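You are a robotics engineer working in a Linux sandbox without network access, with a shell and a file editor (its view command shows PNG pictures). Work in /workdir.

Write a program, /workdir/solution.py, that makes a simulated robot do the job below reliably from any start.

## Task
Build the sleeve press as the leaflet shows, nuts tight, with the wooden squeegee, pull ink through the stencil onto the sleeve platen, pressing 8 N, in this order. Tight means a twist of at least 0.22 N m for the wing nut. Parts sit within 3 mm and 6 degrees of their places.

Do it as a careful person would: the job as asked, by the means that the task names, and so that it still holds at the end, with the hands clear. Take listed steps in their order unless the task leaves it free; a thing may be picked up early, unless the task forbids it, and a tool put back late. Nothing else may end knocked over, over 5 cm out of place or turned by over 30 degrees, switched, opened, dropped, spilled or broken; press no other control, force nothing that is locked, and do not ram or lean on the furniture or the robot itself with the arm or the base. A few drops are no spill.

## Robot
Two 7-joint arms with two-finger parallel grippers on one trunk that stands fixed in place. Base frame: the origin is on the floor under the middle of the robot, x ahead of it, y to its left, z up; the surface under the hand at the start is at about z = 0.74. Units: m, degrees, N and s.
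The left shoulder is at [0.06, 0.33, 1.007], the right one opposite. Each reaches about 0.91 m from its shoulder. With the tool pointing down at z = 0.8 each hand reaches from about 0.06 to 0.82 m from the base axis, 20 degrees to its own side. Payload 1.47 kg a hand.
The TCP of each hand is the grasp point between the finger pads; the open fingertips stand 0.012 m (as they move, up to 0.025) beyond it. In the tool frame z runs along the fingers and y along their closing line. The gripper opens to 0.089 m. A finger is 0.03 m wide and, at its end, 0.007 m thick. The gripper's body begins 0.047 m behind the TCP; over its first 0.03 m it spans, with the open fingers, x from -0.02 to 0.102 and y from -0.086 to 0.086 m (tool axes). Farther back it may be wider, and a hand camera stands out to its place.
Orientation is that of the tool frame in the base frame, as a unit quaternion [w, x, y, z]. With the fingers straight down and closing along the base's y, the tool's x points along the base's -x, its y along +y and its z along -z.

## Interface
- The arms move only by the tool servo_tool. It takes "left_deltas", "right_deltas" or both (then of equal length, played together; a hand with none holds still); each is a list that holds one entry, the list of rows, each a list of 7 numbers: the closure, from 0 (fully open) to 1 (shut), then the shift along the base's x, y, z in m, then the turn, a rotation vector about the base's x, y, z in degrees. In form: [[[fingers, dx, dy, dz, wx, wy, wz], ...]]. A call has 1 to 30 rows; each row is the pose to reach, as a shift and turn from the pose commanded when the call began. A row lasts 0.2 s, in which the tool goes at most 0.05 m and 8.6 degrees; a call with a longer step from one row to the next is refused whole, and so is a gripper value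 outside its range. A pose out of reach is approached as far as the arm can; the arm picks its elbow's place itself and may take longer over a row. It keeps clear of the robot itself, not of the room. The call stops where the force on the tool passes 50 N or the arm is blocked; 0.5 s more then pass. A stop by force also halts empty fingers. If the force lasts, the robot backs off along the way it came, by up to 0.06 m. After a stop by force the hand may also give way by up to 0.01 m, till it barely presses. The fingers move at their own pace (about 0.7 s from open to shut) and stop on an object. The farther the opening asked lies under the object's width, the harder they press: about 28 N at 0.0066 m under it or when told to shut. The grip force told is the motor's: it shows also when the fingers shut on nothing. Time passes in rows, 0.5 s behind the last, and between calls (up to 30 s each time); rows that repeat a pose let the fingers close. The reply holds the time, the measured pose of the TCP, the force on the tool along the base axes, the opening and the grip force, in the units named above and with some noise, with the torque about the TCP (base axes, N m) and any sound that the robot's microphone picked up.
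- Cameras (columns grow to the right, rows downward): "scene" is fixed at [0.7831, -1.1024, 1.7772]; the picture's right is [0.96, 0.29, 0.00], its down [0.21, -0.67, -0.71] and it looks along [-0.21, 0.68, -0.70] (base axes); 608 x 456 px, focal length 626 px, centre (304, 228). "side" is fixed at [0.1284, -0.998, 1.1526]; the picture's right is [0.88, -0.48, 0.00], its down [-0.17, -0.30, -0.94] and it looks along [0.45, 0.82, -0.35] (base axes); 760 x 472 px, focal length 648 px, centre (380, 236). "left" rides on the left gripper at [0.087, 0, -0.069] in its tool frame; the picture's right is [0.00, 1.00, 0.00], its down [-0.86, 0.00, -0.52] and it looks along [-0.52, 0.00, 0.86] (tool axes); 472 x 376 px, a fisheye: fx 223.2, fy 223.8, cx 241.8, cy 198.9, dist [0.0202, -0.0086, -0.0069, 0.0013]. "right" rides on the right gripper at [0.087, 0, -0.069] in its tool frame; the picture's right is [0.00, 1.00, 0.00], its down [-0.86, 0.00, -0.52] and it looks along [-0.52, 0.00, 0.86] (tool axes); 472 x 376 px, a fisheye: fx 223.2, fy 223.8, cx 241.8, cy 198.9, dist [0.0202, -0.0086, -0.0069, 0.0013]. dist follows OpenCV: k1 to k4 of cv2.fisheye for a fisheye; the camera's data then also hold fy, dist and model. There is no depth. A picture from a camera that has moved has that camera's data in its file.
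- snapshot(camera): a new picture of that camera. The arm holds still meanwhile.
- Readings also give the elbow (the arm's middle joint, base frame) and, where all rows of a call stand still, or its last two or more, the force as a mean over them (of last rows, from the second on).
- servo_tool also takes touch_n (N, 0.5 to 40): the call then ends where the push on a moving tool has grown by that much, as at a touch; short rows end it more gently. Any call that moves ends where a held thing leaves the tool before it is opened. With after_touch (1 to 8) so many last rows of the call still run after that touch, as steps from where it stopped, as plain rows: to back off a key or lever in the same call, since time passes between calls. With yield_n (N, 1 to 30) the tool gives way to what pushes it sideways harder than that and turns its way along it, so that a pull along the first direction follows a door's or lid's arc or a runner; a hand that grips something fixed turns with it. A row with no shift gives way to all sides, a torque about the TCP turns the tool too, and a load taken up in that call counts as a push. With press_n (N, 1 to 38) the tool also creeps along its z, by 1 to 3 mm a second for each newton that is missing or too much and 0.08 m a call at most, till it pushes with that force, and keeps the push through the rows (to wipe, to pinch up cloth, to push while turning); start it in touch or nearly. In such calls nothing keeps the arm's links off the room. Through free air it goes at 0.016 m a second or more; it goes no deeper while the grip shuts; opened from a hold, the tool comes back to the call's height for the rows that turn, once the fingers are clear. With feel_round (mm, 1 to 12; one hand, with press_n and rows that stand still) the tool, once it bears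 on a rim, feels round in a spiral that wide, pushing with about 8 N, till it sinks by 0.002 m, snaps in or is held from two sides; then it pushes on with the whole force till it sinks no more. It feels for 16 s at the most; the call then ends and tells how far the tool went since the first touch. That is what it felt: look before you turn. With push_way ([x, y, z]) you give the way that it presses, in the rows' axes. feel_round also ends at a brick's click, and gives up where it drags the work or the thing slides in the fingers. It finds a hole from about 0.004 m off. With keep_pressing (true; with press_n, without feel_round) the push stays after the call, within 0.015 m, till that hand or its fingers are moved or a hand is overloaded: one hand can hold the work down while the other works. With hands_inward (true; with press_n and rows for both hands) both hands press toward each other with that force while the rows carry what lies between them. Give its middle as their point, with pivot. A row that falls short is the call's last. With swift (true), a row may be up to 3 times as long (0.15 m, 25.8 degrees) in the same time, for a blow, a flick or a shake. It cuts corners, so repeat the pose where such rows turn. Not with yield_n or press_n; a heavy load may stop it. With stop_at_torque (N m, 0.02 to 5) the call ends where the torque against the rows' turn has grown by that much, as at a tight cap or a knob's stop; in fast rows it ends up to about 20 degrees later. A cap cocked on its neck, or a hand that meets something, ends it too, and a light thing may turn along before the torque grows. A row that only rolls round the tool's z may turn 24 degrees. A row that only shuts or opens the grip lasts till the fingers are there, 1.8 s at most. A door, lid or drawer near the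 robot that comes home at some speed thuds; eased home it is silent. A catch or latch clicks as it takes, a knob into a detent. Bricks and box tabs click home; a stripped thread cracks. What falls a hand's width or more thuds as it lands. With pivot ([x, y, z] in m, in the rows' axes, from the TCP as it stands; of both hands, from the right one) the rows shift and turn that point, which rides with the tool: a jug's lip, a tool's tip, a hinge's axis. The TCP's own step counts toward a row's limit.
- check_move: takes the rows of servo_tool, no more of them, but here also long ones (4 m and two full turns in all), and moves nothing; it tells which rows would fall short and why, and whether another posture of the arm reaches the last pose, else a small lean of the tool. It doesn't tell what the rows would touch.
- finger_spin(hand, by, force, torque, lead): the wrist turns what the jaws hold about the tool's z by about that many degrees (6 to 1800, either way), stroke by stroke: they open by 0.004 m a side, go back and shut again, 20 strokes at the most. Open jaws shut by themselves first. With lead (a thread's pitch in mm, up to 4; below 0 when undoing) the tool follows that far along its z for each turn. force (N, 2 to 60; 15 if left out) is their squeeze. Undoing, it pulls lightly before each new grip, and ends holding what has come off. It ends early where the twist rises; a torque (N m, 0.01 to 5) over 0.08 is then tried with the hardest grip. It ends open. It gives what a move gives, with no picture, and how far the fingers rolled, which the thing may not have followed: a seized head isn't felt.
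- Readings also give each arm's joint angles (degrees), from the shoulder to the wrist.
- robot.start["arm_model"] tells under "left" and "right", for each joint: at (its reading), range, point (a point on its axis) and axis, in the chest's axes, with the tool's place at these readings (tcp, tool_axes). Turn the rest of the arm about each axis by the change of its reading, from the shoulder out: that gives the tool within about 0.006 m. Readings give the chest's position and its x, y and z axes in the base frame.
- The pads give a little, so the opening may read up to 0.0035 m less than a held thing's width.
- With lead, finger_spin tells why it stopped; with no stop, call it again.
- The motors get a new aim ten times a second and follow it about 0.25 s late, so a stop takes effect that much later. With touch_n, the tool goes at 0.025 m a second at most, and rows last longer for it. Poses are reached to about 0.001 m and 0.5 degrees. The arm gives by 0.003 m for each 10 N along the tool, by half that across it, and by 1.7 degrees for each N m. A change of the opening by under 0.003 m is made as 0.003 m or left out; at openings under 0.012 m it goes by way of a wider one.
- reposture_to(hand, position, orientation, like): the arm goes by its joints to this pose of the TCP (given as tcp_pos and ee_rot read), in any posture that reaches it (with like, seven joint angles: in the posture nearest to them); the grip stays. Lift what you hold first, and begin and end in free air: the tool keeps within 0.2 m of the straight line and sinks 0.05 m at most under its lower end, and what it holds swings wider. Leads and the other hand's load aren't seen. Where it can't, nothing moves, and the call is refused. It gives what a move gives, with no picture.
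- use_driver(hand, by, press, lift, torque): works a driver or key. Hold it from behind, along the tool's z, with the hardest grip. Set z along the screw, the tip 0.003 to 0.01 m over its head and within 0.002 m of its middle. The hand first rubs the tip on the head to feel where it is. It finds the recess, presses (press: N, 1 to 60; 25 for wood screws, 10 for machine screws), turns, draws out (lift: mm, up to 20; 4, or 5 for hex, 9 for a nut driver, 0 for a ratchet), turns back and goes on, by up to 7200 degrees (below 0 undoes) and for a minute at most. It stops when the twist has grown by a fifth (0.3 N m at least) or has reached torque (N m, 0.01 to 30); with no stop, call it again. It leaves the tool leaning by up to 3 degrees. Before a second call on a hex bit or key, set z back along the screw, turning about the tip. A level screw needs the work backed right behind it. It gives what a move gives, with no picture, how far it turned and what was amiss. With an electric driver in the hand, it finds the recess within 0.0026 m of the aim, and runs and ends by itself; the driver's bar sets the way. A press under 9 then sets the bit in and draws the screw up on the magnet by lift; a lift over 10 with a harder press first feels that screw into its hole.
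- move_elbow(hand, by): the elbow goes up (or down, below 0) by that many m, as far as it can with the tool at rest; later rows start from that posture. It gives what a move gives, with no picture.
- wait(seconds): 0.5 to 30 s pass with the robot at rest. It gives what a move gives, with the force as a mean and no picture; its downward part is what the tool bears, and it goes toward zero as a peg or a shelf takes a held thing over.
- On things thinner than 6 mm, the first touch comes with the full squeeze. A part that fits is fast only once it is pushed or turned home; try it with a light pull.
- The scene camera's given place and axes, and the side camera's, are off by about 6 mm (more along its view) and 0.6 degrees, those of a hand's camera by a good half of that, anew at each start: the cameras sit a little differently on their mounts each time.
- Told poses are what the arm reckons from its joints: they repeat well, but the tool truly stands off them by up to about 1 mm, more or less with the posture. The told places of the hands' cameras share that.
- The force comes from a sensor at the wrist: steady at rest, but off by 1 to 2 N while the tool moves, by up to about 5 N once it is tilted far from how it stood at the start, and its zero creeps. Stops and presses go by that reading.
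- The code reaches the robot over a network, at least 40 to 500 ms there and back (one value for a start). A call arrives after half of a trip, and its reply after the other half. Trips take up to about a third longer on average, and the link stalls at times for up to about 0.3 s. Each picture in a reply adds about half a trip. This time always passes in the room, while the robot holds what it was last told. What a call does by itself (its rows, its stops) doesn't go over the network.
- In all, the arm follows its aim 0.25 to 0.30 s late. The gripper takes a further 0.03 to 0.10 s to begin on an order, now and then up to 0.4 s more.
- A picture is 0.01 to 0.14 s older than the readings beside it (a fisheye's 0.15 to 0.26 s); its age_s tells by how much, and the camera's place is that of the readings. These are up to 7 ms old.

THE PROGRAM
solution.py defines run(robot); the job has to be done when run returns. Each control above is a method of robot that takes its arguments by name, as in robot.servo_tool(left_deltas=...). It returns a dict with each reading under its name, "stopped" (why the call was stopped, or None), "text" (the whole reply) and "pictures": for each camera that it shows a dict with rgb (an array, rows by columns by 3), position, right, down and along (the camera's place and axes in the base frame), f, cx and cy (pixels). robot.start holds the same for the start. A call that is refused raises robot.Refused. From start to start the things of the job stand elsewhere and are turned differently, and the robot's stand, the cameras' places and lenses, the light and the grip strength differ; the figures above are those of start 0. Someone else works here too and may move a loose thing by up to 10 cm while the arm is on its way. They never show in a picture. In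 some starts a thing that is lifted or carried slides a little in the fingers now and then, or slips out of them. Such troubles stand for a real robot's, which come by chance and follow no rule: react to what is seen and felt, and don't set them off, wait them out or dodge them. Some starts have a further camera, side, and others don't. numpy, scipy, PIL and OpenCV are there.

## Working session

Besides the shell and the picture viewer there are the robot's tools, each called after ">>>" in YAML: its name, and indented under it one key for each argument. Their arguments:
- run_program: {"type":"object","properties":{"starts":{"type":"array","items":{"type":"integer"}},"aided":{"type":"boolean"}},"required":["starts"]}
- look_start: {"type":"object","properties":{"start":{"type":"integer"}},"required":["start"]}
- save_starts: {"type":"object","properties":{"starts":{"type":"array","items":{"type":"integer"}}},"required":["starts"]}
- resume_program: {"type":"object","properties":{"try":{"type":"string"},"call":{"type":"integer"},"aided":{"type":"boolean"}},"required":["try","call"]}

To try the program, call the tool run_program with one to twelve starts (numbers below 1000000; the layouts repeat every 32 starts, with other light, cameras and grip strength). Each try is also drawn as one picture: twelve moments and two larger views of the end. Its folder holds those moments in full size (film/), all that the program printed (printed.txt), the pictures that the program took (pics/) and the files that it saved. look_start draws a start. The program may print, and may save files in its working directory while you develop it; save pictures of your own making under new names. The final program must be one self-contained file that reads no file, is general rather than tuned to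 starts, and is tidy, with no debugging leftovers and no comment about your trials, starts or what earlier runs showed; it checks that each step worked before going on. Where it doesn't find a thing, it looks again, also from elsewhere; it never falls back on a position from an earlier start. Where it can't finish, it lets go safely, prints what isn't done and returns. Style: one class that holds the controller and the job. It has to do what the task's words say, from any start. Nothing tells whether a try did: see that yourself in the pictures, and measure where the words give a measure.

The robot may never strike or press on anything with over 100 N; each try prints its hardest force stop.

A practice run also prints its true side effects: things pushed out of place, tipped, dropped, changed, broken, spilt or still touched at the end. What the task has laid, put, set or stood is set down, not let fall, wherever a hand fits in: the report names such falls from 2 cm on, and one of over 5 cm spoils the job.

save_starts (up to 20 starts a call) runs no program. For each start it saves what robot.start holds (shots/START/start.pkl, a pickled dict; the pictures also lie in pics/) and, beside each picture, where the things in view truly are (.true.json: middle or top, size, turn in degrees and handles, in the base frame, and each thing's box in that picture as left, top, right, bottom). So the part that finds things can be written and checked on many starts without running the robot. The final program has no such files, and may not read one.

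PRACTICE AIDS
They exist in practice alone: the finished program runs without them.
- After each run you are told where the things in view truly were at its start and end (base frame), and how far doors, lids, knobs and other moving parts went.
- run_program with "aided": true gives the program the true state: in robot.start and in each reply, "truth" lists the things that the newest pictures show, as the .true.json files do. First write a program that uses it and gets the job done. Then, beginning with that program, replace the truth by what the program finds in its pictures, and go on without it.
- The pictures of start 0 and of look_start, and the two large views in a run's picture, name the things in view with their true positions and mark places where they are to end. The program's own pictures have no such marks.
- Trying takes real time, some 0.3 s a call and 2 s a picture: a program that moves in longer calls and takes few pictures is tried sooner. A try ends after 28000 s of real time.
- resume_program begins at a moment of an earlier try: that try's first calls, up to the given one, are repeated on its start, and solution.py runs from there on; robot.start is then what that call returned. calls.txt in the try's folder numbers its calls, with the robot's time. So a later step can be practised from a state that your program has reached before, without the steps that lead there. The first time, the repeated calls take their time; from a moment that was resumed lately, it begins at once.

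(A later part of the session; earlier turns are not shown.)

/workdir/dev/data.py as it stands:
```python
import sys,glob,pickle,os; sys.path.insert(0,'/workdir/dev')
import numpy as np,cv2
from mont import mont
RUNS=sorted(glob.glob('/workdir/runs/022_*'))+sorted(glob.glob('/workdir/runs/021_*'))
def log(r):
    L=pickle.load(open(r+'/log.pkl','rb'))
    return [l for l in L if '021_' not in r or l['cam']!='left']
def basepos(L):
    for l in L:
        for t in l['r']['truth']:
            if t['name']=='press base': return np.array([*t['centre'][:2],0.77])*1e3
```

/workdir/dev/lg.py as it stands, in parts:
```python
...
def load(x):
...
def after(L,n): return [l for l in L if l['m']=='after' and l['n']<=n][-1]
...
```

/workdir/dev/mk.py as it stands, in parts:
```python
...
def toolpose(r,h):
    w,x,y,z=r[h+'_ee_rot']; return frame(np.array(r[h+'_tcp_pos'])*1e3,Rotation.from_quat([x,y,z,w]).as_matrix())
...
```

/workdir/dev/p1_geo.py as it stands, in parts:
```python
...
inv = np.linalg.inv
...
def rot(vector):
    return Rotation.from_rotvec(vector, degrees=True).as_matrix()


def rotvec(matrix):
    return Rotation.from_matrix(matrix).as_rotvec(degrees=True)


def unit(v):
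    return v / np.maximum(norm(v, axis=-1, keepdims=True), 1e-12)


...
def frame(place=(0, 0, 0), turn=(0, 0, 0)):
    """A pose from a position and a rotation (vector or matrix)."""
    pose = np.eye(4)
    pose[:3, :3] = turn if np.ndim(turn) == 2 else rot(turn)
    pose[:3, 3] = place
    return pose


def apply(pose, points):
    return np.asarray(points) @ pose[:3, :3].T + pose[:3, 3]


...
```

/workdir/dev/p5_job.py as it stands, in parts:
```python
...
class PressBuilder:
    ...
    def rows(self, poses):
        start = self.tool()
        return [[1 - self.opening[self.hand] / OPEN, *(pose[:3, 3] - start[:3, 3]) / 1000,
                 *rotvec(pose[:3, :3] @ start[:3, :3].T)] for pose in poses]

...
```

```bash
cd /workdir; cat dev/lg.py; grep -n "screw_down\|!!" runs/025_start2/trace.txt | head -50; echo; awk '/screw_down/{f=1} f{print}' runs/025_start2/trace.txt | head -90 | cut -c1-150
```

```text
from mk import *
import json
def rundir(x): return sorted(glob.glob(f'/workdir/runs/{x}*'))[-1]
def load(x):
    r=rundir(x); L=[]
    with open(r+'/log.pkl','rb') as f:
        while True:
            try: L.append(pickle.load(f))
            except Exception: break
    st={}
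    for l in L:
        if 'r' in l and l['m']!='check_move': st={**st,**l['r']}; l['r']=st
    return r,L
def picture(r,k):
    f=[f for f in sorted(glob.glob(r+'/pics/*.png'),key=lambda f:int(os.path.basename(f).split('_')[0])) if not os.path.basename(f).startswith('000')][k-1]
    p=json.load(open(f[:-3]+'json')); p['rgb']=cv2.imread(f)[...,::-1].copy(); return p
def after(L,n): return [l for l in L if l['m']=='after' and l['n']<=n][-1]
def viewat(r,L,n):
    l=[l for l in L if l['n']==n and l['m']=='snapshot'][0]; h=l['k']['camera']; a=[x for x in L if x['m']=='after' and x['k']=='get_bearings']
    return mkview(dict(pic=picture(r,l['pic']),tag=n,r=l['r'],cam=h),a[0]['mount'][h] if a else np.eye(4))
def snaps(L,a,b): return [l['n'] for l in L if l['m']=='snapshot' and a<=l['n']<=b]
def show(L,a,b):
    for l in L:
        if a<=l['n']<=b and l['m']=='servo_tool':
            h=[k for k in l['k'] if k.endswith('deltas')][0][:-7]; r=l['r']; T=toolpose(r,h); B=after(L,max(l['n'],60))['base']; rows=np.array(l['k'][h+'_deltas'][0])
            print(l['n'],'%.1f'%r['time'],h[0],len(rows),'d',(rows[-1,1:4]*1e3).round(1),'at',apply(inv(B),T[:3,3]).round(1),'tw%.0f'%twist_of(T[:3,:3]),'F',r[h+'_contact_force'],'M',r[h+'_moment'],'w%.1f'%(r[h+'_width']*1e3),'q7 %.0f'%r[h+'_joint angles'][6],(r['stopped'] or '')[:45],[s for s in('thud','snap','click','crack') if s in r['text']])
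40: 138.3 #77  !! insert it does not go down
62: 187.9 #110  !! insert it does not go down
85: 236.6 #144  !! insert it does not go down
107: 288.2 #177  !! insert it does not go down
129: 337.1 #210  !! insert it does not go down
168: 423.6 #268  !! insert it does not go down
190: 474.3 #301  !! insert it does not go down
212: 528.9 #334  !! insert it does not go down
234: 584.5 #367  !! insert it does not go down
275: 676.9 #428  !! insert it does not go down
401: 970.5 #640  !! insert it does not go on
428:1027.9 #682  screw_down nut<103.5 -105.4 40.1|0> t0
535:1302.4 #826  screw_down nut<105.2 105.1 40.8|0> t0
605:1494.9 #916   !! spin stopped in row 4 (right hand): the held thing left the tool; the commanded pose is now the measured one
606:1494.9 #916  !! screw_down stopped in row 4 (right hand): the held thing left the tool; the commanded pose is now the measured one
611:1508.2 #924   !! inspect it is not where it was
612:1508.2 #924  !! find it is not where it was
626:1552.0 #947   !! inspect it is not where it was
627:1552.0 #947  !! find it is not where it was
641:1599.6 #971   !! inspect it is not where it was
642:1599.6 #971  !! find it is not where it was
656:1647.4 #995   !! inspect it is not where it was
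657:1647.4 #995  !! find it is not where it was
671:1693.7 #1019   !! inspect it is not where it was
672:1693.7 #1019  !! find it is not where it was

1027.9 #682  screw_down nut<103.5 -105.4 40.1|0> t0
1029.1 #683   = grip 9 -> None F [-0.3  0.2 -0.1] M-0.01 w8.1 <103.6 -105.5 76.4|0>
1031.4 #685   = descend <103.6 -105.6 72.5|0> 5 -> 2.1 F [-0.3  0.3  0.3] M-0.01 w8.1 <104.0 -105.3 74.6|0>
1033.7 #687   = spin -72.6 20 -> False F [ 2.1  1.1 -0.7] M0.02 w8.5 <103.7 -105.0 76.0|0>
1035.1 #688   = grip 47 -> None F [-0.6  0.1  0. ] M-0.02 w47.4 <103.7 -105.0 76.0|0>
1038.1 #689   = spin 191 23 -> False F [-0.3  0.3 -0.1] M-0.01 w47.4 <103.7 -105.5 76.2|0>
1039.5 #690   = grip 9 -> None F [-0.4  0.4  0.3] M-0.01 w8.9 <103.4 -105.0 76.2|0>
1041.1 #691   = descend <103.4 -105.0 71.2|0> 5 -> 3.3 F [-0.7 -0.1  0.5] M0.00 w8.9 <103.4 -105.2 74.5|0>
1044.9 #693   = spin -191.3 20 -> False F [ 0.1  0.8 -0.3] M0.02 w9.6 <103.4 -104.6 76.1|0>
1046.3 #694   = grip 47 -> None F [-0.3  0.3  0.2] M-0.01 w47.4 <103.5 -104.6 76.1|0>
1049.4 #695   = spin 191 23 -> False F [-0.6  0.4  0.1] M-0.02 w47.4 <103.2 -104.9 76.2|0>
1050.8 #696   = grip 9 -> None F [-0.4  0.3  0.2] M-0.01 w8.5 <103.1 -104.9 76.2|0>
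1052.5 #697   = descend <103.1 -104.9 71.2|0> 5 -> 2.7 F [-0.9  0.1  0.6] M-0.01 w8.5 <103.6 -104.8 73.9|0>
1056.3 #699   = spin -191.1 20 -> False F [-0.4  0.3  0.6] M0.03 w9.2 <103.6 -104.8 75.4|1>
1057.7 #700   = grip 47 -> None F [-0.2 -0.1 -0.1] M-0.02 w46.6 <103.2 -105.1 75.3|1>
1060.7 #701   = spin 191 23 -> False F [-0.3  0.1  0. ] M-0.01 w46.6 <103.6 -105.7 75.6|1>
1062.2 #702   = grip 9 -> None F [-0.3  0.1  0. ] M0.00 w10.0 <103.4 -105.7 75.4|1>
1063.6 #703   = descend <103.4 -105.7 70.4|1> 5 -> 3.1 F [-0.2  0.2  0.3] M-0.01 w10.0 <103.6 -105.7 73.5|1>
1067.4 #705   = spin -190.9 20 -> False F [ 1.2  2.4 -0.7] M0.03 w8.5 <103.5 -104.4 74.9|1>
1068.6 #706   = grip 47 -> None F [-0.2  0.4 -0.1] M-0.01 w47.4 <103.0 -105.3 75.1|1>
1071.6 #707   = spin 191 23 -> False F [-0.2  0.   0.1] M-0.01 w47.4 <103.4 -106.2 74.6|1>
1073.0 #708   = grip 9 -> None F [-0.4  0.1  0.1] M-0.01 w8.9 <103.9 -105.5 74.8|1>
1074.8 #709   = descend <103.9 -105.5 69.8|1> 5 -> 2.9 F [-0.6  0.   0.6] M-0.01 w8.9 <103.6 -105.6 72.7|1>
1078.6 #711   = spin -191.1 20 -> False F [ 1.1  0.6 -0.6] M0.02 w9.2 <103.8 -104.3 73.8|2>
1080.0 #712   = grip 47 -> None F [-0.4  0.2  0.1] M-0.01 w47.4 <103.0 -105.1 73.8|2>
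1083.0 #713   = spin 191 23 -> False F [-0.3  0.3  0.1] M-0.01 w47.4 <103.2 -105.0 74.3|2>
1084.5 #714   = grip 9 -> None F [-0.3  0.  -0.3] M-0.02 w8.5 <102.9 -105.4 74.7|2>
1086.1 #715   = descend <102.9 -105.4 69.7|2> 5 -> 2.5 F [-0.3  0.1  0.5] M-0.02 w8.5 <103.5 -105.1 72.2|2>
1089.9 #717   = spin -191.1 20 -> False F [0.8 2.  0.4] M0.02 w8.9 <103.7 -105.3 74.2|2>
1091.3 #718   = grip 47 -> None F [-0.2  0.2 -0.1] M-0.01 w46.6 <103.2 -105.5 73.7|2>
1094.3 #719   = spin 191 23 -> False F [-0.3  0.3  0.1] M-0.01 w46.6 <103.2 -104.7 73.9|3>
1095.8 #720   = grip 9 -> None F [-0.4  0.2  0.1] M-0.02 w9.6 <103.3 -104.9 73.9|3>
1097.5 #721   = descend <103.3 -104.9 68.9|3> 5 -> 2.8 F [-0.5  0.1  0.9] M-0.01 w9.2 <103.2 -104.7 71.7|3>
1101.8 #723   = spin -190.9 20 -> False F [-0.3  0.3  0. ] M-0.02 w8.5 <102.8 -105.2 73.0|3>
1103.2 #724   = grip 47 -> None F [-0.3  0.4  0. ] M-0.02 w46.2 <102.9 -105.2 73.0|3>
1106.2 #725   = spin 191 23 -> False F [-0.3  0.4  0.2] M-0.02 w46.2 <103.1 -105.8 72.9|3>
1107.7 #726   = grip 9 -> None F [ 0.7  1.2 -0.2] M-0.03 w9.6 <103.5 -105.5 73.2|3>
1109.4 #727   = descend <103.5 -105.5 68.2|3> 5 -> 2.6 F [-0.1  0.   0.5] M-0.02 w9.2 <103.7 -105.4 70.8|3>
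1119.6 #730   = spin -190.9 5 -> False F [-0.9 -0.4  0.8] M0.02 w9.6 <104.2 -104.9 72.0|2>
1121.0 #731   = grip 47 -> None F [-0.2  0.2  0.2] M-0.02 w46.2 <104.2 -104.9 72.0|2>
1124.0 #732   = spin 191 23 -> False F [0.  0.1 0. ] M-0.02 w46.2 <104.7 -105.1 71.8|2>
1125.5 #733   = grip 9 -> None F [-0.2  0.2 -0.1] M-0.01 w9.2 <104.6 -104.9 71.9|2>
1126.8 #734   = descend <104.6 -104.9 66.9|2> 5 -> 3.3 F [-0.5  0.1  0.7] M-0.01 w9.2 <104.7 -104.9 70.2|2>
1136.9 #737   = spin -191.0 5 -> False F [-1.  -0.1 -0.6] M0.00 w9.2 <104.0 -104.7 71.7|2>
1138.3 #738   = grip 47 -> None F [-0.1  0.3  0. ] M-0.01 w47.4 <104.0 -104.7 71.7|2>
1141.4 #739   = spin 191 23 -> False F [ 0.1  0.2 -0.1] M-0.01 w47.7 <103.9 -103.8 71.9|2>
1142.8 #740   = grip 9 -> None F [-0.1  0.4  0.1] M-0.01 w8.9 <104.2 -104.3 71.8|2>
1144.2 #741   = descend <104.2 -104.3 66.8|2> 5 -> 2.8 F [0.1 0.3 0.4] M-0.01 w8.9 <104.4 -104.1 69.6|2>
1154.2 #744   = spin -191.2 5 -> False F [-1.1 -0.1 -0.2] M0.00 w8.9 <103.9 -102.5 71.0|2>
1155.6 #745   = grip 47 -> None F [-0.3  0.1  0. ] M-0.01 w47.4 <104.4 -103.3 70.8|2>
1158.6 #746   = spin 191 23 -> False F [ 0.1  0.5 -0.2] M0.00 w47.4 <104.5 -103.2 71.0|2>
1160.0 #747   = grip 9 -> None F [-0.2  0.4  0.1] M-0.01 w8.1 <104.4 -103.2 70.9|2>
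1161.7 #748   = descend <104.4 -103.2 65.9|2> 5 -> 3.2 F [-0.4  0.3  0.3] M-0.01 w8.1 <104.6 -102.8 69.1|2>
1171.7 #751   = spin -191.1 5 -> False F [-1.7  0.3  0.2] M0.01 w8.5 <104.5 -103.0 69.9|2>
1173.1 #752   = grip 47 -> None F [0.  0.3 0.1] M-0.01 w47.4 <105.1 -103.0 70.0|2>
1176.1 #753   = spin 191 23 -> False F [-0.1  0.4  0.3] M-0.01 w47.7 <105.4 -102.2 71.1|2>
1177.5 #754   = grip 9 -> None F [-0.6  0.2  0. ] M-0.02 w8.9 <104.9 -102.5 70.0|2>
1179.0 #755   = descend <104.9 -102.5 65.0|2> 5 -> 3.5 F [-0.3  0.2  0.3] M-0.01 w8.9 <104.7 -102.7 68.5|2>
1189.0 #758   = spin -191.2 5 -> False F [-1.6 -1.  -0.2] M0.03 w9.2 <104.5 -103.0 69.4|2>
1190.4 #759   = grip 47 -> None F [ 0.   0.2 -0.1] M0.00 w47.4 <104.9 -102.8 69.5|2>
1193.5 #760   = spin 191 23 -> False F [ 0.1 -0.6 -0.1] M-0.01 w47.4 <105.4 -103.7 69.7|2>
1194.9 #761   = grip 9 -> None F [-0.1  0.1  0.1] M-0.02 w8.5 <105.2 -103.2 69.8|3>
1196.2 #762   = descend <105.2 -103.2 64.8|3> 5 -> 3.6 F [-0.7 -0.3  0.1] M-0.01 w8.5 <105.1 -102.8 68.4|3>
1203.4 #764   = spin -191.2 5 -> True F [-0.6 -1.2  0.1] M0.14 w6.7 <105.7 -105.9 69.4|2>
1204.8 #765   = spin -2 5 -> False F [-0.1 -0.7  0.1] M0.21 w7.8 <105.8 -105.9 69.4|3>
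1206.3 #766   = spin -2 5 -> False F [-2.  -1.8  0.9] M0.25 w8.1 <105.8 -105.9 69.4|2>
1207.7 #767   = spin -2 5 -> False F [ 0.  -0.2  0.1] M0.27 w8.5 <105.8 -106.0 69.4|2>
1209.1 #768   = spin -2 5 -> False F [-0.4 -0.7  0.6] M0.30 w8.9 <105.8 -106.1 69.4|2>
1210.5 #769   = spin -2 5 -> False F [-2.  -1.8  0.7] M0.32 w8.9 <105.8 -106.0 69.4|2>
1211.9 #770   = spin -2 5 -> False F [-0.3 -0.4  0.2] M0.35 w9.2 <105.9 -106.0 69.4|2>
1213.3 #771   = spin -2 5 -> False F [-2.3 -1.7  1. ] M0.37 w9.6 <106.0 -106.0 69.4|3>
1214.8 #772   = spin -2 5 -> False F [ 0.1 -0.1  0. ] M0.38 w9.6 <105.9 -106.1 69.4|2>
1216.2 #773   = spin 8 5 -> False F [0.  0.  0.1] M0.12 w5.6 <106.0 -106.1 69.2|2>
1217.4 #774   = grip 20 -> None F [0.1 0.1 0. ] M-0.02 w20.0 <106.0 -106.1 69.2|2>
1219.0 #775  find nut
1219.0 #775   inspect nut<-7.0 -417.4 -10.0|90> t90
1225.2 #781    locate nut ['<-4.2 -420.2 -10.0|90> 0.88+0.48']
1225.2 #781   = inspect nut<-4.2 -420.2 -10.0|90> t90 -> None F [-0.1  0.3  0. ] M-0.02 w88.8 cpu1.1
1225.2 #781  = find -> nut<-4.2 -420.2 -10.0|90> t90 F [-0.1  0.3  0. ] M-0.02 w88.8 cpu1.1
1225.2 #781  plan nut<-4.2 -420.2 -10.0|90> t90 [12] 0
1225.2 #782  = plan -> plan(grasp(right w38 l0 g1) stage><-97.3 -330.2 14.8|69> c5.6) F [-0.1  0.3  0. ] M-0.02 w88.8 cpu0.4
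1225.2 #782  pick nut<-4.2 -420.2 -10.0|90> t90 grasp(right w38 l0 g1)
1232.7 #786   refine pick moved [-0.1 -0.1  0.7] turn [ 0.  -0.   0.6] sup 0.59 vs wing nut [0.2 0.4 0.5] t90
1240.8 #789   = descend <-21.4 -439.3 4.3|0> 9 -> 1.5 F [-0.2  0.2  0.8] M-0.01 w46.6 <-21.9 -439.1 5.8|0>
1243.4 #791   = grip 28 -> None F [-0.2  0.2  0.1] M-0.01 w36.6 <-21.7 -439.1 7.1|0>
1245.2 #792  set_down <-97.3 -330.2 14.8|69>
1260.5 #796   = descend <-97.3 -330.2 9.8|69> 10 -> 5.2 F [ 0.1  0.6 -0.3] M0.00 w36.6 <-97.9 -330.7 15.0|69>
1261.7 #797   = grip 47 -> None F [ 0.   0.5 -0.2] M0.01 w47.4 <-97.2 -329.9 14.7|69>
1263.5 #798  find nut
1263.5 #798   inspect nut<-99.8 -324.0 -15.0|21> t21
```

```bash
cd /workdir/dev; cat mk.py | head -40; cat > t30.py <<'E'
from lg import *
import sys
r,L=load(sys.argv[1]); a,b=int(sys.argv[2]),int(sys.argv[3])
cmd={}
for l in L:
    if l['m']!='servo_tool': continue
    h=[k for k in l['k'] if k.endswith('deltas')][0][:-7]; rr=l['r']; T=toolpose(rr,h); rows=np.array(l['k'][h+'_deltas'][0])
    if h not in cmd:
        cmd[h]=None
    c=cmd[h]
    if c is not None:
        end=frame(c[:3,3]+rows[-1,1:4]*1e3, rot(rows[-1,4:7])@c[:3,:3])
    if c is None: end=T.copy()
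    elif rr['stopped']:
        if 'line' in rr['stopped']:
            d=unit(rows[-1,1:4]); end=frame(c[:3,3]+d*((T[:3,3]-c[:3,3])@d), c[:3,:3])
        else: end=T.copy()
    cmd[h]=end
    if a<=l['n']<=b:
        B=after(L,max(l['n'],60))['base']
        print(l['n'],'%.1f'%rr['time'],h[0],len(rows),'d',(rows[-1,1:4]*1e3).round(1),'at',apply(inv(B),T[:3,3]).round(1),'err',(T[:3,3]-end[:3,3]).round(1),rotvec(T[:3,:3]@end[:3,:3].T).round(1),'F',rr[h+'_contact_force'],(rr['stopped'] or '')[18:45])
E
python t30.py 025_start2 58 112
```

```text
import glob
exec(''.join(open(f).read() for f in sorted(glob.glob('/workdir/dev/p[1-5]_*.py'))))
from data import *
def toolpose(r,h):
    w,x,y,z=r[h+'_ee_rot']; return frame(np.array(r[h+'_tcp_pos'])*1e3,Rotation.from_quat([x,y,z,w]).as_matrix())
def mkview(l,mount=np.eye(4)):
    v=make_view(l['pic'],mount); v.tag=l['tag']; v.truth=l['r'].get('truth'); v.h=l['cam']
    if l['cam'] in('left','right'):
        T=toolpose(l['r'],l['cam']); f,r=gripper_boxes(*[l['r'][l['cam']+'_width']*1e3]*2); v.tool=T
        for b in f+r[:5]: paint(v.usable,project(v,apply(T,lattice(b,12))),0,4)
    return v
def crop(v,c,size,px=240,objs=(),gain=1.0,img=None):
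    eye=v.pose[:3,3]; z=unit(c-eye); x=unit(np.cross(v.pose[:3,1],z)); y=np.cross(z,x)
    g=(np.arange(px)-px/2+.5)*size/px
    P=c+g[None,:,None]*x+g[:,None,None]*y
    im=cv2.remap(v.image if img is None else img,project(v,P).astype('float32'),None,cv2.INTER_CUBIC)[...,::-1]
    im=(im*gain).clip(0,255).astype('uint8').copy()
    for S,T in objs:
        i,s=visible_edges(S,apply(inv(T),eye)); Q=apply(T,S.edge[i])-eye
        Q=Q/(Q@z)[:,None]*norm(c-eye)
        for a,b in zip(Q@x,Q@y): cv2.circle(im,(int((a*px/size+px/2)),int((b*px/size+px/2))),0 if px<300 else 1,(0,255,0),-1)
    return im
59 104.5 l 4 d [ 1.3 70.7 -0.5] at [-148.2 -161.6   97.3] err [-0.   0.1  0.4] [-0.1  0.1 -0.5] F [0.1, 0.1, -0.2] 
61 106.1 l 1 d [  0.6 -34.7   0.2] at [-147.5 -196.9   97.4] err [ 0.1 -0.5  0.3] [-0.1 -0.2 -0.2] F [0.0, 0.2, -0.2] 
62 110.0 l 2 d [ -0.1   0.6 -80.9] at [-147.5 -196.4   16.4] err [ 0.2 -0.6  0.2] [ 0.  -0.4 -0.2] F [0.2, 0.2, 0.1] 
63 111.8 l 6 d [-0.1  0.1 -5.9] at [-147.6 -196.6   10.3] err [ 0.3 -0.8  0. ] [ 0.4 -0.  -0.2] F [0.1, 0.1, -0.2] 
64 113.0 l 2 d [0. 0. 0.] at [-147.5 -196.6   10.4] err [ 0.4 -0.8  0.1] [ 0.4 -0.  -0.2] F [0.1, 0.2, -0.1] 
65 115.2 l 6 d [ 0.   0.  90.2] at [-148.2 -196.1  100.7] err [0. 0. 0.] [0. 0. 0.] F [0.3, 0.2, -0.1] left hand): the held thing 
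66 116.5 l 2 d [0. 0. 0.] at [-148.2 -196.1  100.6] err [ 0.   0.  -0.1] [-0.1 -0.   0. ] F [0.3, 0.1, -0.1] 
67 121.7 l 19 d [ 56.9 756.5 211.4] at [-90.5 560.1 312.3] err [ 0.  -0.2  0.2] [-0.1 -0.2 -0.1] F [0.2, 0.4, 0.1] 
68 124.8 r 12 d [ -64.5  253.9 -214.4] at [-156.2 -124.9   96.9] err [-0.7  0.7 -0.4] [-0.   0.1  0.1] F [0.7, 0.5, 0.5] 
70 126.4 r 4 d [ 26.4 -72.5   0.6] at [-129.5 -198.2   98. ] err [-0.3  0.   0.1] [ 0.2  0.1 -0. ] F [0.7, 0.2, 0.5] 
72 128.3 r 5 d [  -6.5 -109.    -0.5] at [-136.2 -307.    97. ] err [-0.4  0.2 -0.3] [0.1 0.  0.1] F [0.8, -0.1, 0.4] 
74 131.2 r 8 d [-45.3 218.8   0.5] at [-181.4  -87.7   97.9] err [-0.5  0.6  0.1] [-0.  -0.   0.1] F [0.3, 0.0, 0.6] 
76 133.0 r 5 d [ 49.2 -98.2  -0.4] at [-132.7 -186.5   97.9] err [-0.9  0.1  0.5] [-0.  -0.   0.2] F [0.4, 0.2, 0.5] 
78 134.7 r 4 d [  6.6 -59.2  -0.4] at [-125.6 -245.7   97. ] err [-0.3  0.  -0. ] [-0.  -0.   0.3] F [1.0, 0.0, 0.2] 
80 138.5 r 7 d [  34.4 -134.   215. ] at [ -91.2 -380.3  312.5] err [-0.2 -0.6  0.5] [ 0.1 -0.   0.2] F [0.9, 0.1, 0.1] 
84 145.6 l 30 d [ -90.9 -753.5 -215. ] at [-181.9 -193.6   96.7] err [ 0.3 -0.5 -0.4] [ 0.  -0.1  0. ] F [0.1, 0.4, -0.2] 
86 147.5 l 4 d [70.1 -5.2  0.8] at [-111.4 -199.3   97.8] err [ 0.7 -0.9 -0.1] [-0.2  0.1  0. ] F [0.2, 0.2, -0.1] 
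88 149.7 l 1 d [-34.7   2.8  -0.3] at [-145.8 -195.5   98.1] err [ 1.  -0.   0.5] [-0.2  0.1 -0.2] F [0.1, 0.0, -0.3] 
89 153.6 l 2 d [ -0.3  -0.9 -81.6] at [-146.2 -195.8   16.4] err [0.9 0.5 0.4] [-0.   0.1 -0.3] F [0.5, 0.5, 0.2] 
90 156.2 l 6 d [ 0.1 -0.6 -5.9] at [-146.6 -197.    10.3] err [ 0.4 -0.1  0.3] [ 0.1  0.1 -0.3] F [0.2, 0.5, 0.2] 
91 157.4 l 2 d [0. 0. 0.] at [-146.8 -196.9   10.3] err [ 0.2 -0.   0.3] [-0.   0.1 -0. ] F [0.2, 0.3, 0.2] 
92 159.3 l 6 d [ 0.   0.  87.2] at [-146.9 -196.4   96.9] err [ 0.1  0.5 -0.3] [ 0.   0.2 -0. ] F [0.1, 0.5, -0.5] 
93 165.3 l 27 d [ 55.6 756.8 215.1] at [-90.2 560.3 313.1] err [0.4 0.5 0.8] [ 0.1 -0.3  0. ] F [0.3, 0.4, 0.1] 
94 168.8 r 14 d [ -59.7  245.1 -214.6] at [-151.  -134.7   97.5] err [-0.4 -0.1  0.1] [ 0.2  0.1 -0.1] F [1.4, -0.1, 0.2] 
96 170.4 r 4 d [ 21.4 -64.5  -0. ] at [-129.7 -199.5   97.7] err [-0.6 -0.3  0.3] [0.3 0.1 0.1] F [0.9, 0.3, 0.7] 
98 172.3 r 5 d [  -6.6 -108.7   -0.2] at [-135.8 -308.    97.2] err [-0.  -0.2  0. ] [0.1 0.1 0.2] F [0.8, 0.1, -0.2] 
100 175.1 r 8 d [-10.8 164.2   0.3] at [-146.7 -143.    97.7] err [-0.2  0.5  0.2] [ 0.1 -0.   0. ] F [0.4, 0.2, 0.0] 
102 177.0 r 5 d [ 23.2 -89.3  -0.2] at [-123.5 -233.2   97.7] err [-0.1 -0.3  0.4] [ 0.2 -0.  -0.1] F [0.5, 0.1, 0.4] 
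104 178.6 r 4 d [ -7.4 -53.5  -0.2] at [-131.5 -286.7   97.7] err [-0.6 -0.3  0.7] [ 0.2 -0.1 -0. ] F [0.9, 0.2, 0.2] 
107 182.8 r 10 d [48.8 23.3 -0.2] at [ -82.  -263.6   97.1] err [ 0.  -0.5  0.3] [-0.   0.4  0.1] F [0.7, 0.3, 0.0] 
109 184.5 r 4 d [-47.8  52.    0.4] at [-129.9 -211.    97.5] err [-0.2  0.1  0.3] [ 0.1  0.1 -0. ] F [0.7, 0.4, 0.1] 
111 186.1 r 1 d [ 23.6 -26.4  -0. ] at [-106.5 -237.5   97.6] err [-0.2  0.   0.4] [ 0.3  0.1 -0.1] F [0.8, 0.7, 0.3] 
112 190.0 r 2 d [  0.1   0.1 -81.1] at [-106.6 -237.    16.2] err [-0.4  0.5  0.1] [0.  0.2 0.3] F [0.8, -0.1, -0.2] 
```

```bash
cd /workdir/dev; sed -i "s|def rundir(x): .*|def rundir(x): return '/workdir/runs/'+x if os.path.isdir('/workdir/runs/'+x) else sorted(glob.glob(f'/workdir/runs/{x}*'))[-1]|" lg.py; python t30.py 025_start2 66 78;  python t30.py 025_start2 100 111; python t30.py 025_start2 236 268; sed -n 25,42p ../runs/025_start2/trace.txt | cut -c1-160
```

```text
66 124.4 r 6 d [ 0.   0.  89.7] at [  -8.8 -369.5   99.9] err [-0.6 -0.8 -0.3] [0.  0.1 0.3] F [0.1, 0.4, 0.4] 
67 126.8 r 9 d [113.3 229.7   0.6] at [ 105.5 -140.1  100.7] err [-0.1 -0.9 -0.1] [0.1 0.1 0.2] F [-0.1, 0.2, 0.6] 
69 128.4 r 4 d [-0.6 70.1 -0.2] at [105.  -70.4 100.5] err [-0.1 -1.4 -0. ] [-0.2 -0.1  0.5] F [-0.1, 0.1, 0.4] 
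71 130.2 r 1 d [  0.7 -34.4  -0. ] at [ 105.  -104.5  100.1] err [-0.2 -0.8 -0.4] [0.1 0.  0.3] F [0.0, 0.1, 0.4] 
72 131.7 r 1 d [  0.   -0.5 -22.6] at [ 104.8 -104.8   77.1] err [-0.4 -0.6 -0.8] [0.3 0.1 0.1] F [-0.1, 0.1, 0.5] 
73 132.7 r 2 d [ 0.2 -0.2 -1.6] at [ 104.4 -104.5   75.2] err [-1.1 -0.1 -1.1] [ 0.1 -0.1  0.5] F [-0.1, 0.3, 0.5] 
74 133.5 r 1 d [ 0.6 -0.5 -0.2] at [ 105.4 -105.2   75.2] err [-0.7 -0.3 -0.9] [-0.2 -0.3  0.5] F [0.1, 0.0, 0.4] 
75 135.9 r 9 d [ 0.   0.  -8.7] at [ 105.2 -104.8   66.1] err [-0.9  0.1 -1.3] [-0.2 -0.3  0.5] F [0.0, 0.2, 0.4] 
76 137.3 r 1 d [  0.    0.  -32.1] at [ 105.6 -105.4   58.5] err [-0.5 -0.5  0. ] [-0.2 -0.3  0.5] F [0.0, 0.1, 1.0] right hand): the force on t
77 138.3 r 1 d [  0.    0.  -24.5] at [ 105.7 -105.2   58.5] err [-0.4 -0.3  0. ] [-0.2 -0.3  0.5] F [0.1, 0.1, 0.7] right hand): the force on t
78 139.9 r 5 d [ 0.  0. 42.] at [ 105.5 -105.6  101. ] err [-0.6 -0.7  0.5] [-0.1  0.4  0.5] F [-0.2, 0.0, 0.5] 
100 177.0 r 9 d [ 89.3 240.3   0.4] at [  80.4 -129.9   99.8] err [-0.6 -0.4 -0.3] [ 0.1  0.3 -0. ] F [-0.1, 0.1, 0.4] 
102 178.6 r 4 d [49.3 49.7  0.7] at [130.4 -80.4 100.7] err [ 0.  -0.6 -0.1] [0.2 0.2 0.2] F [-0.1, -0.1, 0.3] 
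104 179.6 r 1 d [-25.7 -24.6  -0.2] at [ 104.4 -105.1  101.3] err [-0.5 -0.7  0.7] [0.3 0.2 0.2] F [-0.1, 0.2, 0.3] 
105 181.2 r 1 d [  0.6   0.1 -23.8] at [ 105.2 -104.9   76.7] err [-0.3 -0.6 -0.1] [0.3 0.2 0.1] F [0.1, 0.0, 0.1] 
106 182.2 r 2 d [-0.2 -0.1 -1.2] at [ 105.2 -105.3   75.5] err [-0.1 -0.9 -0.1] [0.3 0.2 0.1] F [0.2, 0.1, 0.4] 
107 183.0 r 1 d [-0.2  0.3 -0.5] at [ 105.2 -105.3   75.6] err [ 0.1 -1.2  0.5] [0.3 0.2 0. ] F [-0.2, 0.2, 0.3] 
108 185.6 r 10 d [ 0.   0.  -9.1] at [ 105.1 -105.2   66. ] err [ 0.  -1.1  0. ] [0.3 0.2 0. ] F [0.2, 0.1, 0.2] 
109 186.9 r 1 d [  0.   0. -32.] at [ 104.7 -104.1   59. ] err [-0.4 -0.   0. ] [0.3 0.2 0. ] F [-0.2, -0.3, 0.7] right hand): the force on t
110 187.9 r 1 d [  0.   0. -25.] at [ 104.7 -104.1   59. ] err [-0.4 -0.   0. ] [0.3 0.2 0. ] F [-0.3, -0.1, 0.6] right hand): the force on t
111 189.7 r 5 d [ 0.   0.  41.5] at [ 104.8 -104.1  100.6] err [-0.3 -0.   0.1] [0.1 0.4 0. ] F [0.0, 0.1, 0.5] 
237 378.0 r 1 d [-25.2 -24.6  -0. ] at [ 104.6 -104.8  101.4] err [-0.2 -0.2  0.8] [-0.1  0.4  0.1] F [-0.2, -0.2, 0.7] 
238 379.6 r 1 d [  0.4  -0.2 -23.9] at [ 104.8 -105.3   76.9] err [-0.4 -0.5  0.2] [-0.2  0.4  0. ] F [0.3, -0.2, 0.6] 
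239 380.6 r 2 d [ 0.2  0.3 -1.4] at [ 105.2 -105.    75.5] err [-0.2 -0.5  0.2] [-0.2  0.4 -0. ] F [0.1, -0.3, 0.4] 
240 381.4 r 1 d [-0.2  0.  -0.5] at [ 105.2 -105.    74.8] err [ 0.  -0.5  0. ] [-0.2  0.4 -0.1] F [0.3, -0.2, 0.4] 
241 383.8 r 9 d [ 0.   0.  -8.3] at [ 105.  -104.8   66.7] err [-0.2 -0.3  0.2] [-0.3  0.5 -0.1] F [0.1, -0.2, 0.3] 
242 385.1 r 1 d [  0.    0.  -32.7] at [ 105.6 -104.9   59.1] err [ 0.4 -0.4  0. ] [-0.3  0.5 -0.1] F [-0.2, -0.5, 0.3] right hand): the force on t
243 386.7 r 1 d [  0.    0.  -25.1] at [ 105.3 -104.7   34.1] err [ 0.1 -0.2  0.1] [-0.3  0.5 -0.1] F [0.1, -0.6, 0.4] 
244 388.9 r 9 d [ 0.3 -0.2 -8.1] at [ 105.2 -104.6   29.2] err [-0.2 -0.  -0. ] [-0.3  0.5 -0.1] F [0.1, -0.3, 0.5] right hand): the force on t
245 390.1 r 4 d [ 0.   0.  -3.2] at [ 105.2 -104.6   29.2] err [-0.2 -0.   0. ] [-0.3  0.5 -0.1] F [0.0, -0.1, 0.4] right hand): the force on t
246 391.3 r 2 d [0. 0. 0.] at [ 105.3 -104.6   29.2] err [-0.1 -0.   0. ] [-0.2  0.4 -0.1] F [0.0, -0.3, 0.5] 
247 392.9 r 5 d [ 0.   0.  68.3] at [ 104.9 -105.3   97.1] err [-0.5 -0.7 -0.4] [-0.2  0.4 -0.2] F [-0.1, -0.4, -0.3] 
249 396.6 r 12 d [-178.2 -365.9    0.4] at [ -72.9 -470.9   97.6] err [ 0.1 -0.6 -0.3] [-0.3  0.3 -0.2] F [0.0, -0.2, 0.6] 
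251 398.2 r 4 d [ 1.2 69.8 -0.1] at [ -72.  -400.6   97.8] err [-0.1 -0.1  0.1] [-0.6  0.3  0.2] F [-0.1, -0.2, 0.4] 
253 399.7 r 1 d [ -0.1 -35.7  -0.3] at [ -72.3 -436.9   97.2] err [-0.4 -0.7 -0.2] [-0.3  0.2 -0.2] F [0.0, -0.3, 0.5] 
254 403.5 r 2 d [  0.2   0.6 -80.7] at [ -72.1 -436.2   16. ] err [-0.4 -0.6 -0.7] [-0.1  0.2 -0.1] F [-0.1, -0.2, 0.3] 
255 405.3 r 6 d [ 0.  -0.1 -5.5] at [ -71.9 -436.    11.5] err [-0.3 -0.4  0.3] [-0.3  0.5  0. ] F [0.0, -0.1, 0.3] 
256 406.8 r 2 d [0. 0. 0.] at [ -72.1 -435.9   11.5] err [-0.5 -0.3  0.3] [-0.6  0.2  0. ] F [-0.1, -0.1, 0.3] 
257 408.6 r 6 d [ 0.  0. 89.] at [ -72.  -436.   100.5] err [-0.4 -0.4  0.3] [-0.2  0.4  0. ] F [0.0, -0.7, 0.3] 
258 412.2 r 15 d [176.7 506.1   0. ] at [104.9  69.2 100.1] err [-0.5 -1.2 -0.1] [-0.3  0.3 -0. ] F [0.2, -0.1, 0.4] 
260 413.8 r 4 d [ 0.1 70.8  0.4] at [105.1 140.1 100.4] err [-0.3 -1.1 -0.2] [-0.5  0.1 -0. ] F [0.1, -0.2, 0.3] 
262 414.8 r 1 d [  0.3 -35.6   0.1] at [102.6 107.5  99.8] err [-2.8  1.4 -1. ] [-0.5  0.1  0.1] F [-0.8, 0.0, -0.2] 
263 416.3 r 1 d [  2.5  -2.5 -22.3] at [107.7 102.7  78.6] err [-0.  -0.9  0.1] [-0.6 -0.   0.1] F [-0.1, -0.1, 0.4] 
264 417.9 r 5 d [-2.7  2.3 -3.1] at [104.8 105.5  75.1] err [-0.2 -0.5 -0.3] [-0.2  0.2  0. ] F [0.1, 0.1, 0.5] 
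265 418.7 r 1 d [ 0.2 -0.5 -0.1] at [105.4 105.1  75.2] err [ 0.2 -0.4 -0.1] [-0.3  0.1 -0. ] F [-0.1, -0.2, 0.4] 
266 421.1 r 9 d [ 0.   0.  -8.7] at [104.6 104.7  66.3] err [-0.6 -0.8 -0.3] [-0.3  0.1 -0. ] F [-0.1, 0.6, 0.4] 
267 422.5 r 1 d [  0.    0.  -32.3] at [104.7 104.7  59.3] err [-0.5 -0.8  0. ] [-0.3  0.1 -0. ] F [-0.4, 0.0, 1.1] right hand): the force on t
268 423.6 r 1 d [  0.    0.  -25.3] at [104.8 104.8  59.3] err [-0.4 -0.7  0. ] [-0.3  0.1 -0. ] F [-0.2, -0.3, 1.1] right hand): the force on t
  92.5 #55  find spacer
  92.5 #55  = find -> spacer<-8.3 -368.8 -18.0|0> t0 F [0.1 0.  0.1] M0.01 w0.0 cpu0.0
  92.5 #55  plan spacer<-8.3 -368.8 -18.0|0> t0 [24] 0
 109.7 #57  = plan -> plan(grasp(right w20 l0 g0) fit><105.0 -105.0 28.5|0> c0.3) F [0.  0.1 0.4] M0.00 w88.8 cpu1.0
 109.7 #57  pick spacer<-8.3 -368.8 -18.0|0> t0 grasp(right w20 l0 g0)
 114.0 #61   refine pick moved [ 0.  -0.2  1.3] turn [-0.   0.  -0.8] sup 0.94 vs rail spacer [ 0.5 -0.3  1. ] t0
 121.3 #64   = descend <-8.3 -369.0 10.5|0> -> 0.2 F [0.  0.2 0.5] M0.00 w28.9 <-8.0 -369.5 10.7|0>
 122.5 #65   = grip 10 -> None F [-0.2  0.2  0.5] M0.00 w19.2 <-8.0 -369.5 10.8|0>
 128.4 #70   refine sight_base moved [0.7 0.2 0. ] turn [ 0. -0. -0.] sup 0.62 vs press base [-0.2 -0.  -0.3] t0
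 128.4 #70  = sight_base [2] spacer<-8.8 -369.2 -18.0|0> t0 -> None F [-0.1  0.1  0.4] M-0.01 w19.2 <104.3 -70.6 100.5|0>
 128.4 #70  insert <105.0 -105.0 28.5|0> 44 2.5
 132.7 #73   = descend <105.0 -105.0 75.5|0> 2 -> -0.3 F [-0.1  0.3  0.5] M0.00 w19.2 <104.4 -104.5 75.2|0>
 135.9 #75   = descend <105.4 -105.2 66.5|0> 9 -> -0.4 F [0.  0.2 0.4] M0.00 w19.2 <105.2 -104.8 66.1|0>
 137.3 #76   = descend <105.2 -104.8 26.0|0> 8 -> 32.5 F [0.  0.1 1. ] M0.01 w18.9 <105.6 -105.4 58.5|0>
 138.3 #77   = descend <105.6 -105.4 26.0|0> 8 -> 32.5 F [0.1 0.1 0.7] M0.00 w18.9 <105.7 -105.2 58.5|0>
 138.3 #77  !! insert it does not go down
 138.3 #77  recover
 150.1 #81   = descend <-8.5 -369.7 7.8|0> 9 -> 2.6 F [0.1 0.2 0.7] M-0.01 w18.9 <-8.2 -369.8 10.4|0>
```

```bash
cd /workdir; for s in 0 13 19 20 27; do echo "== $s"; grep "!!" runs/025_start$s/trace.txt | grep -v "!! find\|!! screw_down" | cut -c1-110; done; sed -n 385,402p runs/025_start2/trace.txt | cut -c1-150; sed -n 372,380p runs/025_start2/trace.txt | cut -c1-150
```

```text
== 0
 179.2 #102  !! insert it does not go down
 296.7 #177  !! insert it does not go down
 374.0 #225  !! insert it does not go down
 425.7 #254  !! insert something is in the way
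 486.7 #288  !! insert it does not go down
 525.5 #309  !! pick the grip missed
 991.7 #567  !! set_down stopped in row 15 (right hand): the held thing left the tool; the commanded pose is n
1037.7 #598  !! insert something is in the way
1300.6 #726   !! spin stopped in row 4 (right hand): the held thing left the tool; the commanded pose is now t
1309.5 #733   !! inspect it is not where it was
1364.3 #757   !! inspect it is not where it was
== 13
 241.5 #127  !! insert it does not go down
 352.6 #195  !! insert it does not go down
 414.0 #230  !! insert it does not go down
 484.6 #268  !! insert it does not go down
 560.6 #307  !! insert it does not go down
 631.8 #344  !! insert it does not go down
1154.0 #605   !! spin stopped in row 4 (left hand): the held thing left the tool; the commanded pose is now th
1164.1 #612   !! inspect it is not where it was
1252.6 #659  !! insert something is in the way
1314.0 #690  !! insert something is in the way
1374.0 #721  !! insert something is in the way
== 19
 143.5 #77  !! insert it does not go down
 189.1 #106  !! insert something is in the way
 338.1 #195  !! insert it does not go down
 405.3 #237  !! insert it does not go down
 465.4 #271  !! insert it does not go down
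 694.0 #407  !! plan it had to be pushed free first
 717.7 #424  !! pick the grip missed
1016.3 #568   !! spin stopped in row 4 (left hand): the held thing left the tool; the commanded pose is now th
1023.7 #575   !! inspect it is not where it was
1051.3 #592  !! pick the grip missed
1072.0 #604  !! plan it had to be pushed free first
== 20
 137.1 #85  !! insert it does not go down
 286.3 #191  !! insert it does not go down
 334.6 #220  !! insert something is in the way
 389.6 #257  !! insert it does not go down
 623.2 #419  !! pick stopped in row 6 (right hand): the held thing left the tool; the commanded pose is now th
1017.9 #659   !! inspect it is not where it was
1058.0 #682   !! inspect it is not where it was
1098.3 #705   !! inspect it is not where it was
1171.8 #745   !! inspect it is not where it was
== 27
 115.2 #65  !! pick stopped in row 6 (left hand): the held thing left the tool; the commanded pose is now the 
 157.4 #91  !! pick the grip missed
 692.6 #403   !! spin stopped in row 4 (right hand): the held thing left the tool; the commanded pose is now t
 700.6 #410   !! inspect it is not where it was
 861.2 #537  !! insert it does not go on
1000.4 #654  !! insert it does not go on
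1136.0 #768  !! insert it does not go on
 936.2 #610   = descend <102.1 -103.6 74.3|0> 9 -> 6.4 F [-0.2  0.3 -0.1] M-0.01 w3.7 <102.6 -103.4 80.7|0>
 937.6 #611   = descend <102.6 -103.4 74.3|0> 9 -> 6.4 F [-0.1 -0.1  0. ] M-0.01 w3.7 <102.6 -103.5 80.7|0>
 940.8 #614   = descend <107.5 -106.0 74.3|0> 9 -> 6.4 F [-0.1  0.2  0.1] M-0.01 w3.7 <107.4 -105.9 80.7|0>
 942.1 #615   = descend <107.4 -105.9 74.3|0> 9 -> 6.4 F [-0.2  0.1  0.2] M0.00 w3.7 <107.4 -106.0 80.7|0>
 945.4 #618   = descend <108.7 -104.8 74.3|1> 9 -> 6.5 F [-0.1  0.2  0.3] M0.00 w3.7 <108.9 -105.1 80.8|0>
 946.6 #619   = descend <108.9 -105.1 74.3|0> 9 -> 6.5 F [0.  0.2 0.2] M0.00 w3.7 <108.9 -105.1 80.8|0>
 949.9 #622   = descend <100.7 -105.4 74.3|0> 9 -> 6.7 F [-0.5  0.1 -0.2] M0.00 w3.7 <101.1 -105.1 81.0|0>
 951.2 #623   = descend <101.1 -105.1 74.3|0> 9 -> 6.7 F [-0.4  0.2  0.1] M0.00 w3.7 <101.2 -105.1 81.0|0>
 954.5 #626   = descend <106.6 -101.1 74.3|0> 9 -> 6.5 F [-0.3  0.   0.1] M-0.01 w3.7 <107.1 -102.1 80.8|0>
 955.8 #627   = descend <107.1 -102.1 74.3|0> 9 -> 6.5 F [-0.3  0.1  0. ] M0.00 w3.7 <107.1 -102.1 80.8|0>
 959.0 #630   = descend <102.9 -108.4 74.3|0> 9 -> 6.5 F [-0.2  0.   0. ] M0.00 w3.7 <103.2 -108.4 80.8|0>
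 960.3 #631   = descend <103.2 -108.4 74.3|0> 9 -> 6.5 F [-0.1  0.1  0.2] M-0.01 w3.7 <103.2 -108.4 80.8|0>
 963.6 #634   = descend <103.4 -101.5 74.3|0> 9 -> 6.5 F [-0.4  0.1  0.2] M-0.01 w3.7 <102.9 -102.0 80.8|0>
 965.0 #635   = descend <102.9 -102.0 74.3|0> 9 -> 6.5 F [-0.4  0.1  0. ] M-0.02 w3.7 <102.9 -102.0 80.8|0>
 968.3 #638   = descend <106.5 -108.4 74.3|0> 9 -> 6.4 F [-0.1  0.1 -0.1] M0.00 w3.7 <106.9 -108.2 80.7|0>
 969.7 #639   = descend <106.9 -108.2 74.3|0> 9 -> 6.4 F [-0.2  0.1  0.2] M0.00 w3.7 <106.9 -108.2 80.7|0>
 970.5 #640  !! insert it does not go on
 970.5 #640  recover
 905.0 #582   = descend <104.3 -105.9 74.3|1> 9 -> 6.2 F [-0.5  0.8  0.1] M0.00 w3.7 <104.3 -106.0 80.5|0>
 909.1 #586   = descend <104.0 -103.0 74.3|0> 9 -> 6.5 F [-0.2  0.1  0.4] M0.00 w3.7 <103.9 -103.1 80.8|0>
 910.4 #587   = descend <103.9 -103.1 74.3|0> 9 -> 6.5 F [-0.1  0.  -0.2] M0.00 w3.7 <103.8 -103.1 80.8|0>
 913.6 #590   = descend <105.4 -107.3 74.3|0> 9 -> 6.6 F [0.  0.2 0.2] M0.00 w3.7 <105.5 -106.8 80.9|0>
 915.0 #591   = descend <105.5 -106.8 74.3|0> 9 -> 6.6 F [0.  0.2 0.2] M0.00 w3.7 <105.4 -106.8 80.9|0>
 918.2 #594   = descend <108.2 -103.8 74.3|0> 9 -> 6.7 F [-0.3  0.2  0.1] M0.00 w3.7 <107.9 -103.5 81.0|0>
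 919.5 #595   = descend <107.9 -103.5 74.3|0> 9 -> 6.7 F [0.  0.4 0. ] M0.00 w3.7 <107.9 -103.5 81.0|0>
 922.8 #598   = descend <102.4 -106.4 74.3|0> 9 -> 6.5 F [-0.2  0.   0.4] M-0.01 w3.7 <101.8 -106.5 80.8|0>
 924.1 #599   = descend <101.8 -106.5 74.3|0> 9 -> 6.5 F [-0.1  0.4  0.1] M-0.01 w3.7 <101.9 -106.5 80.8|0>
```

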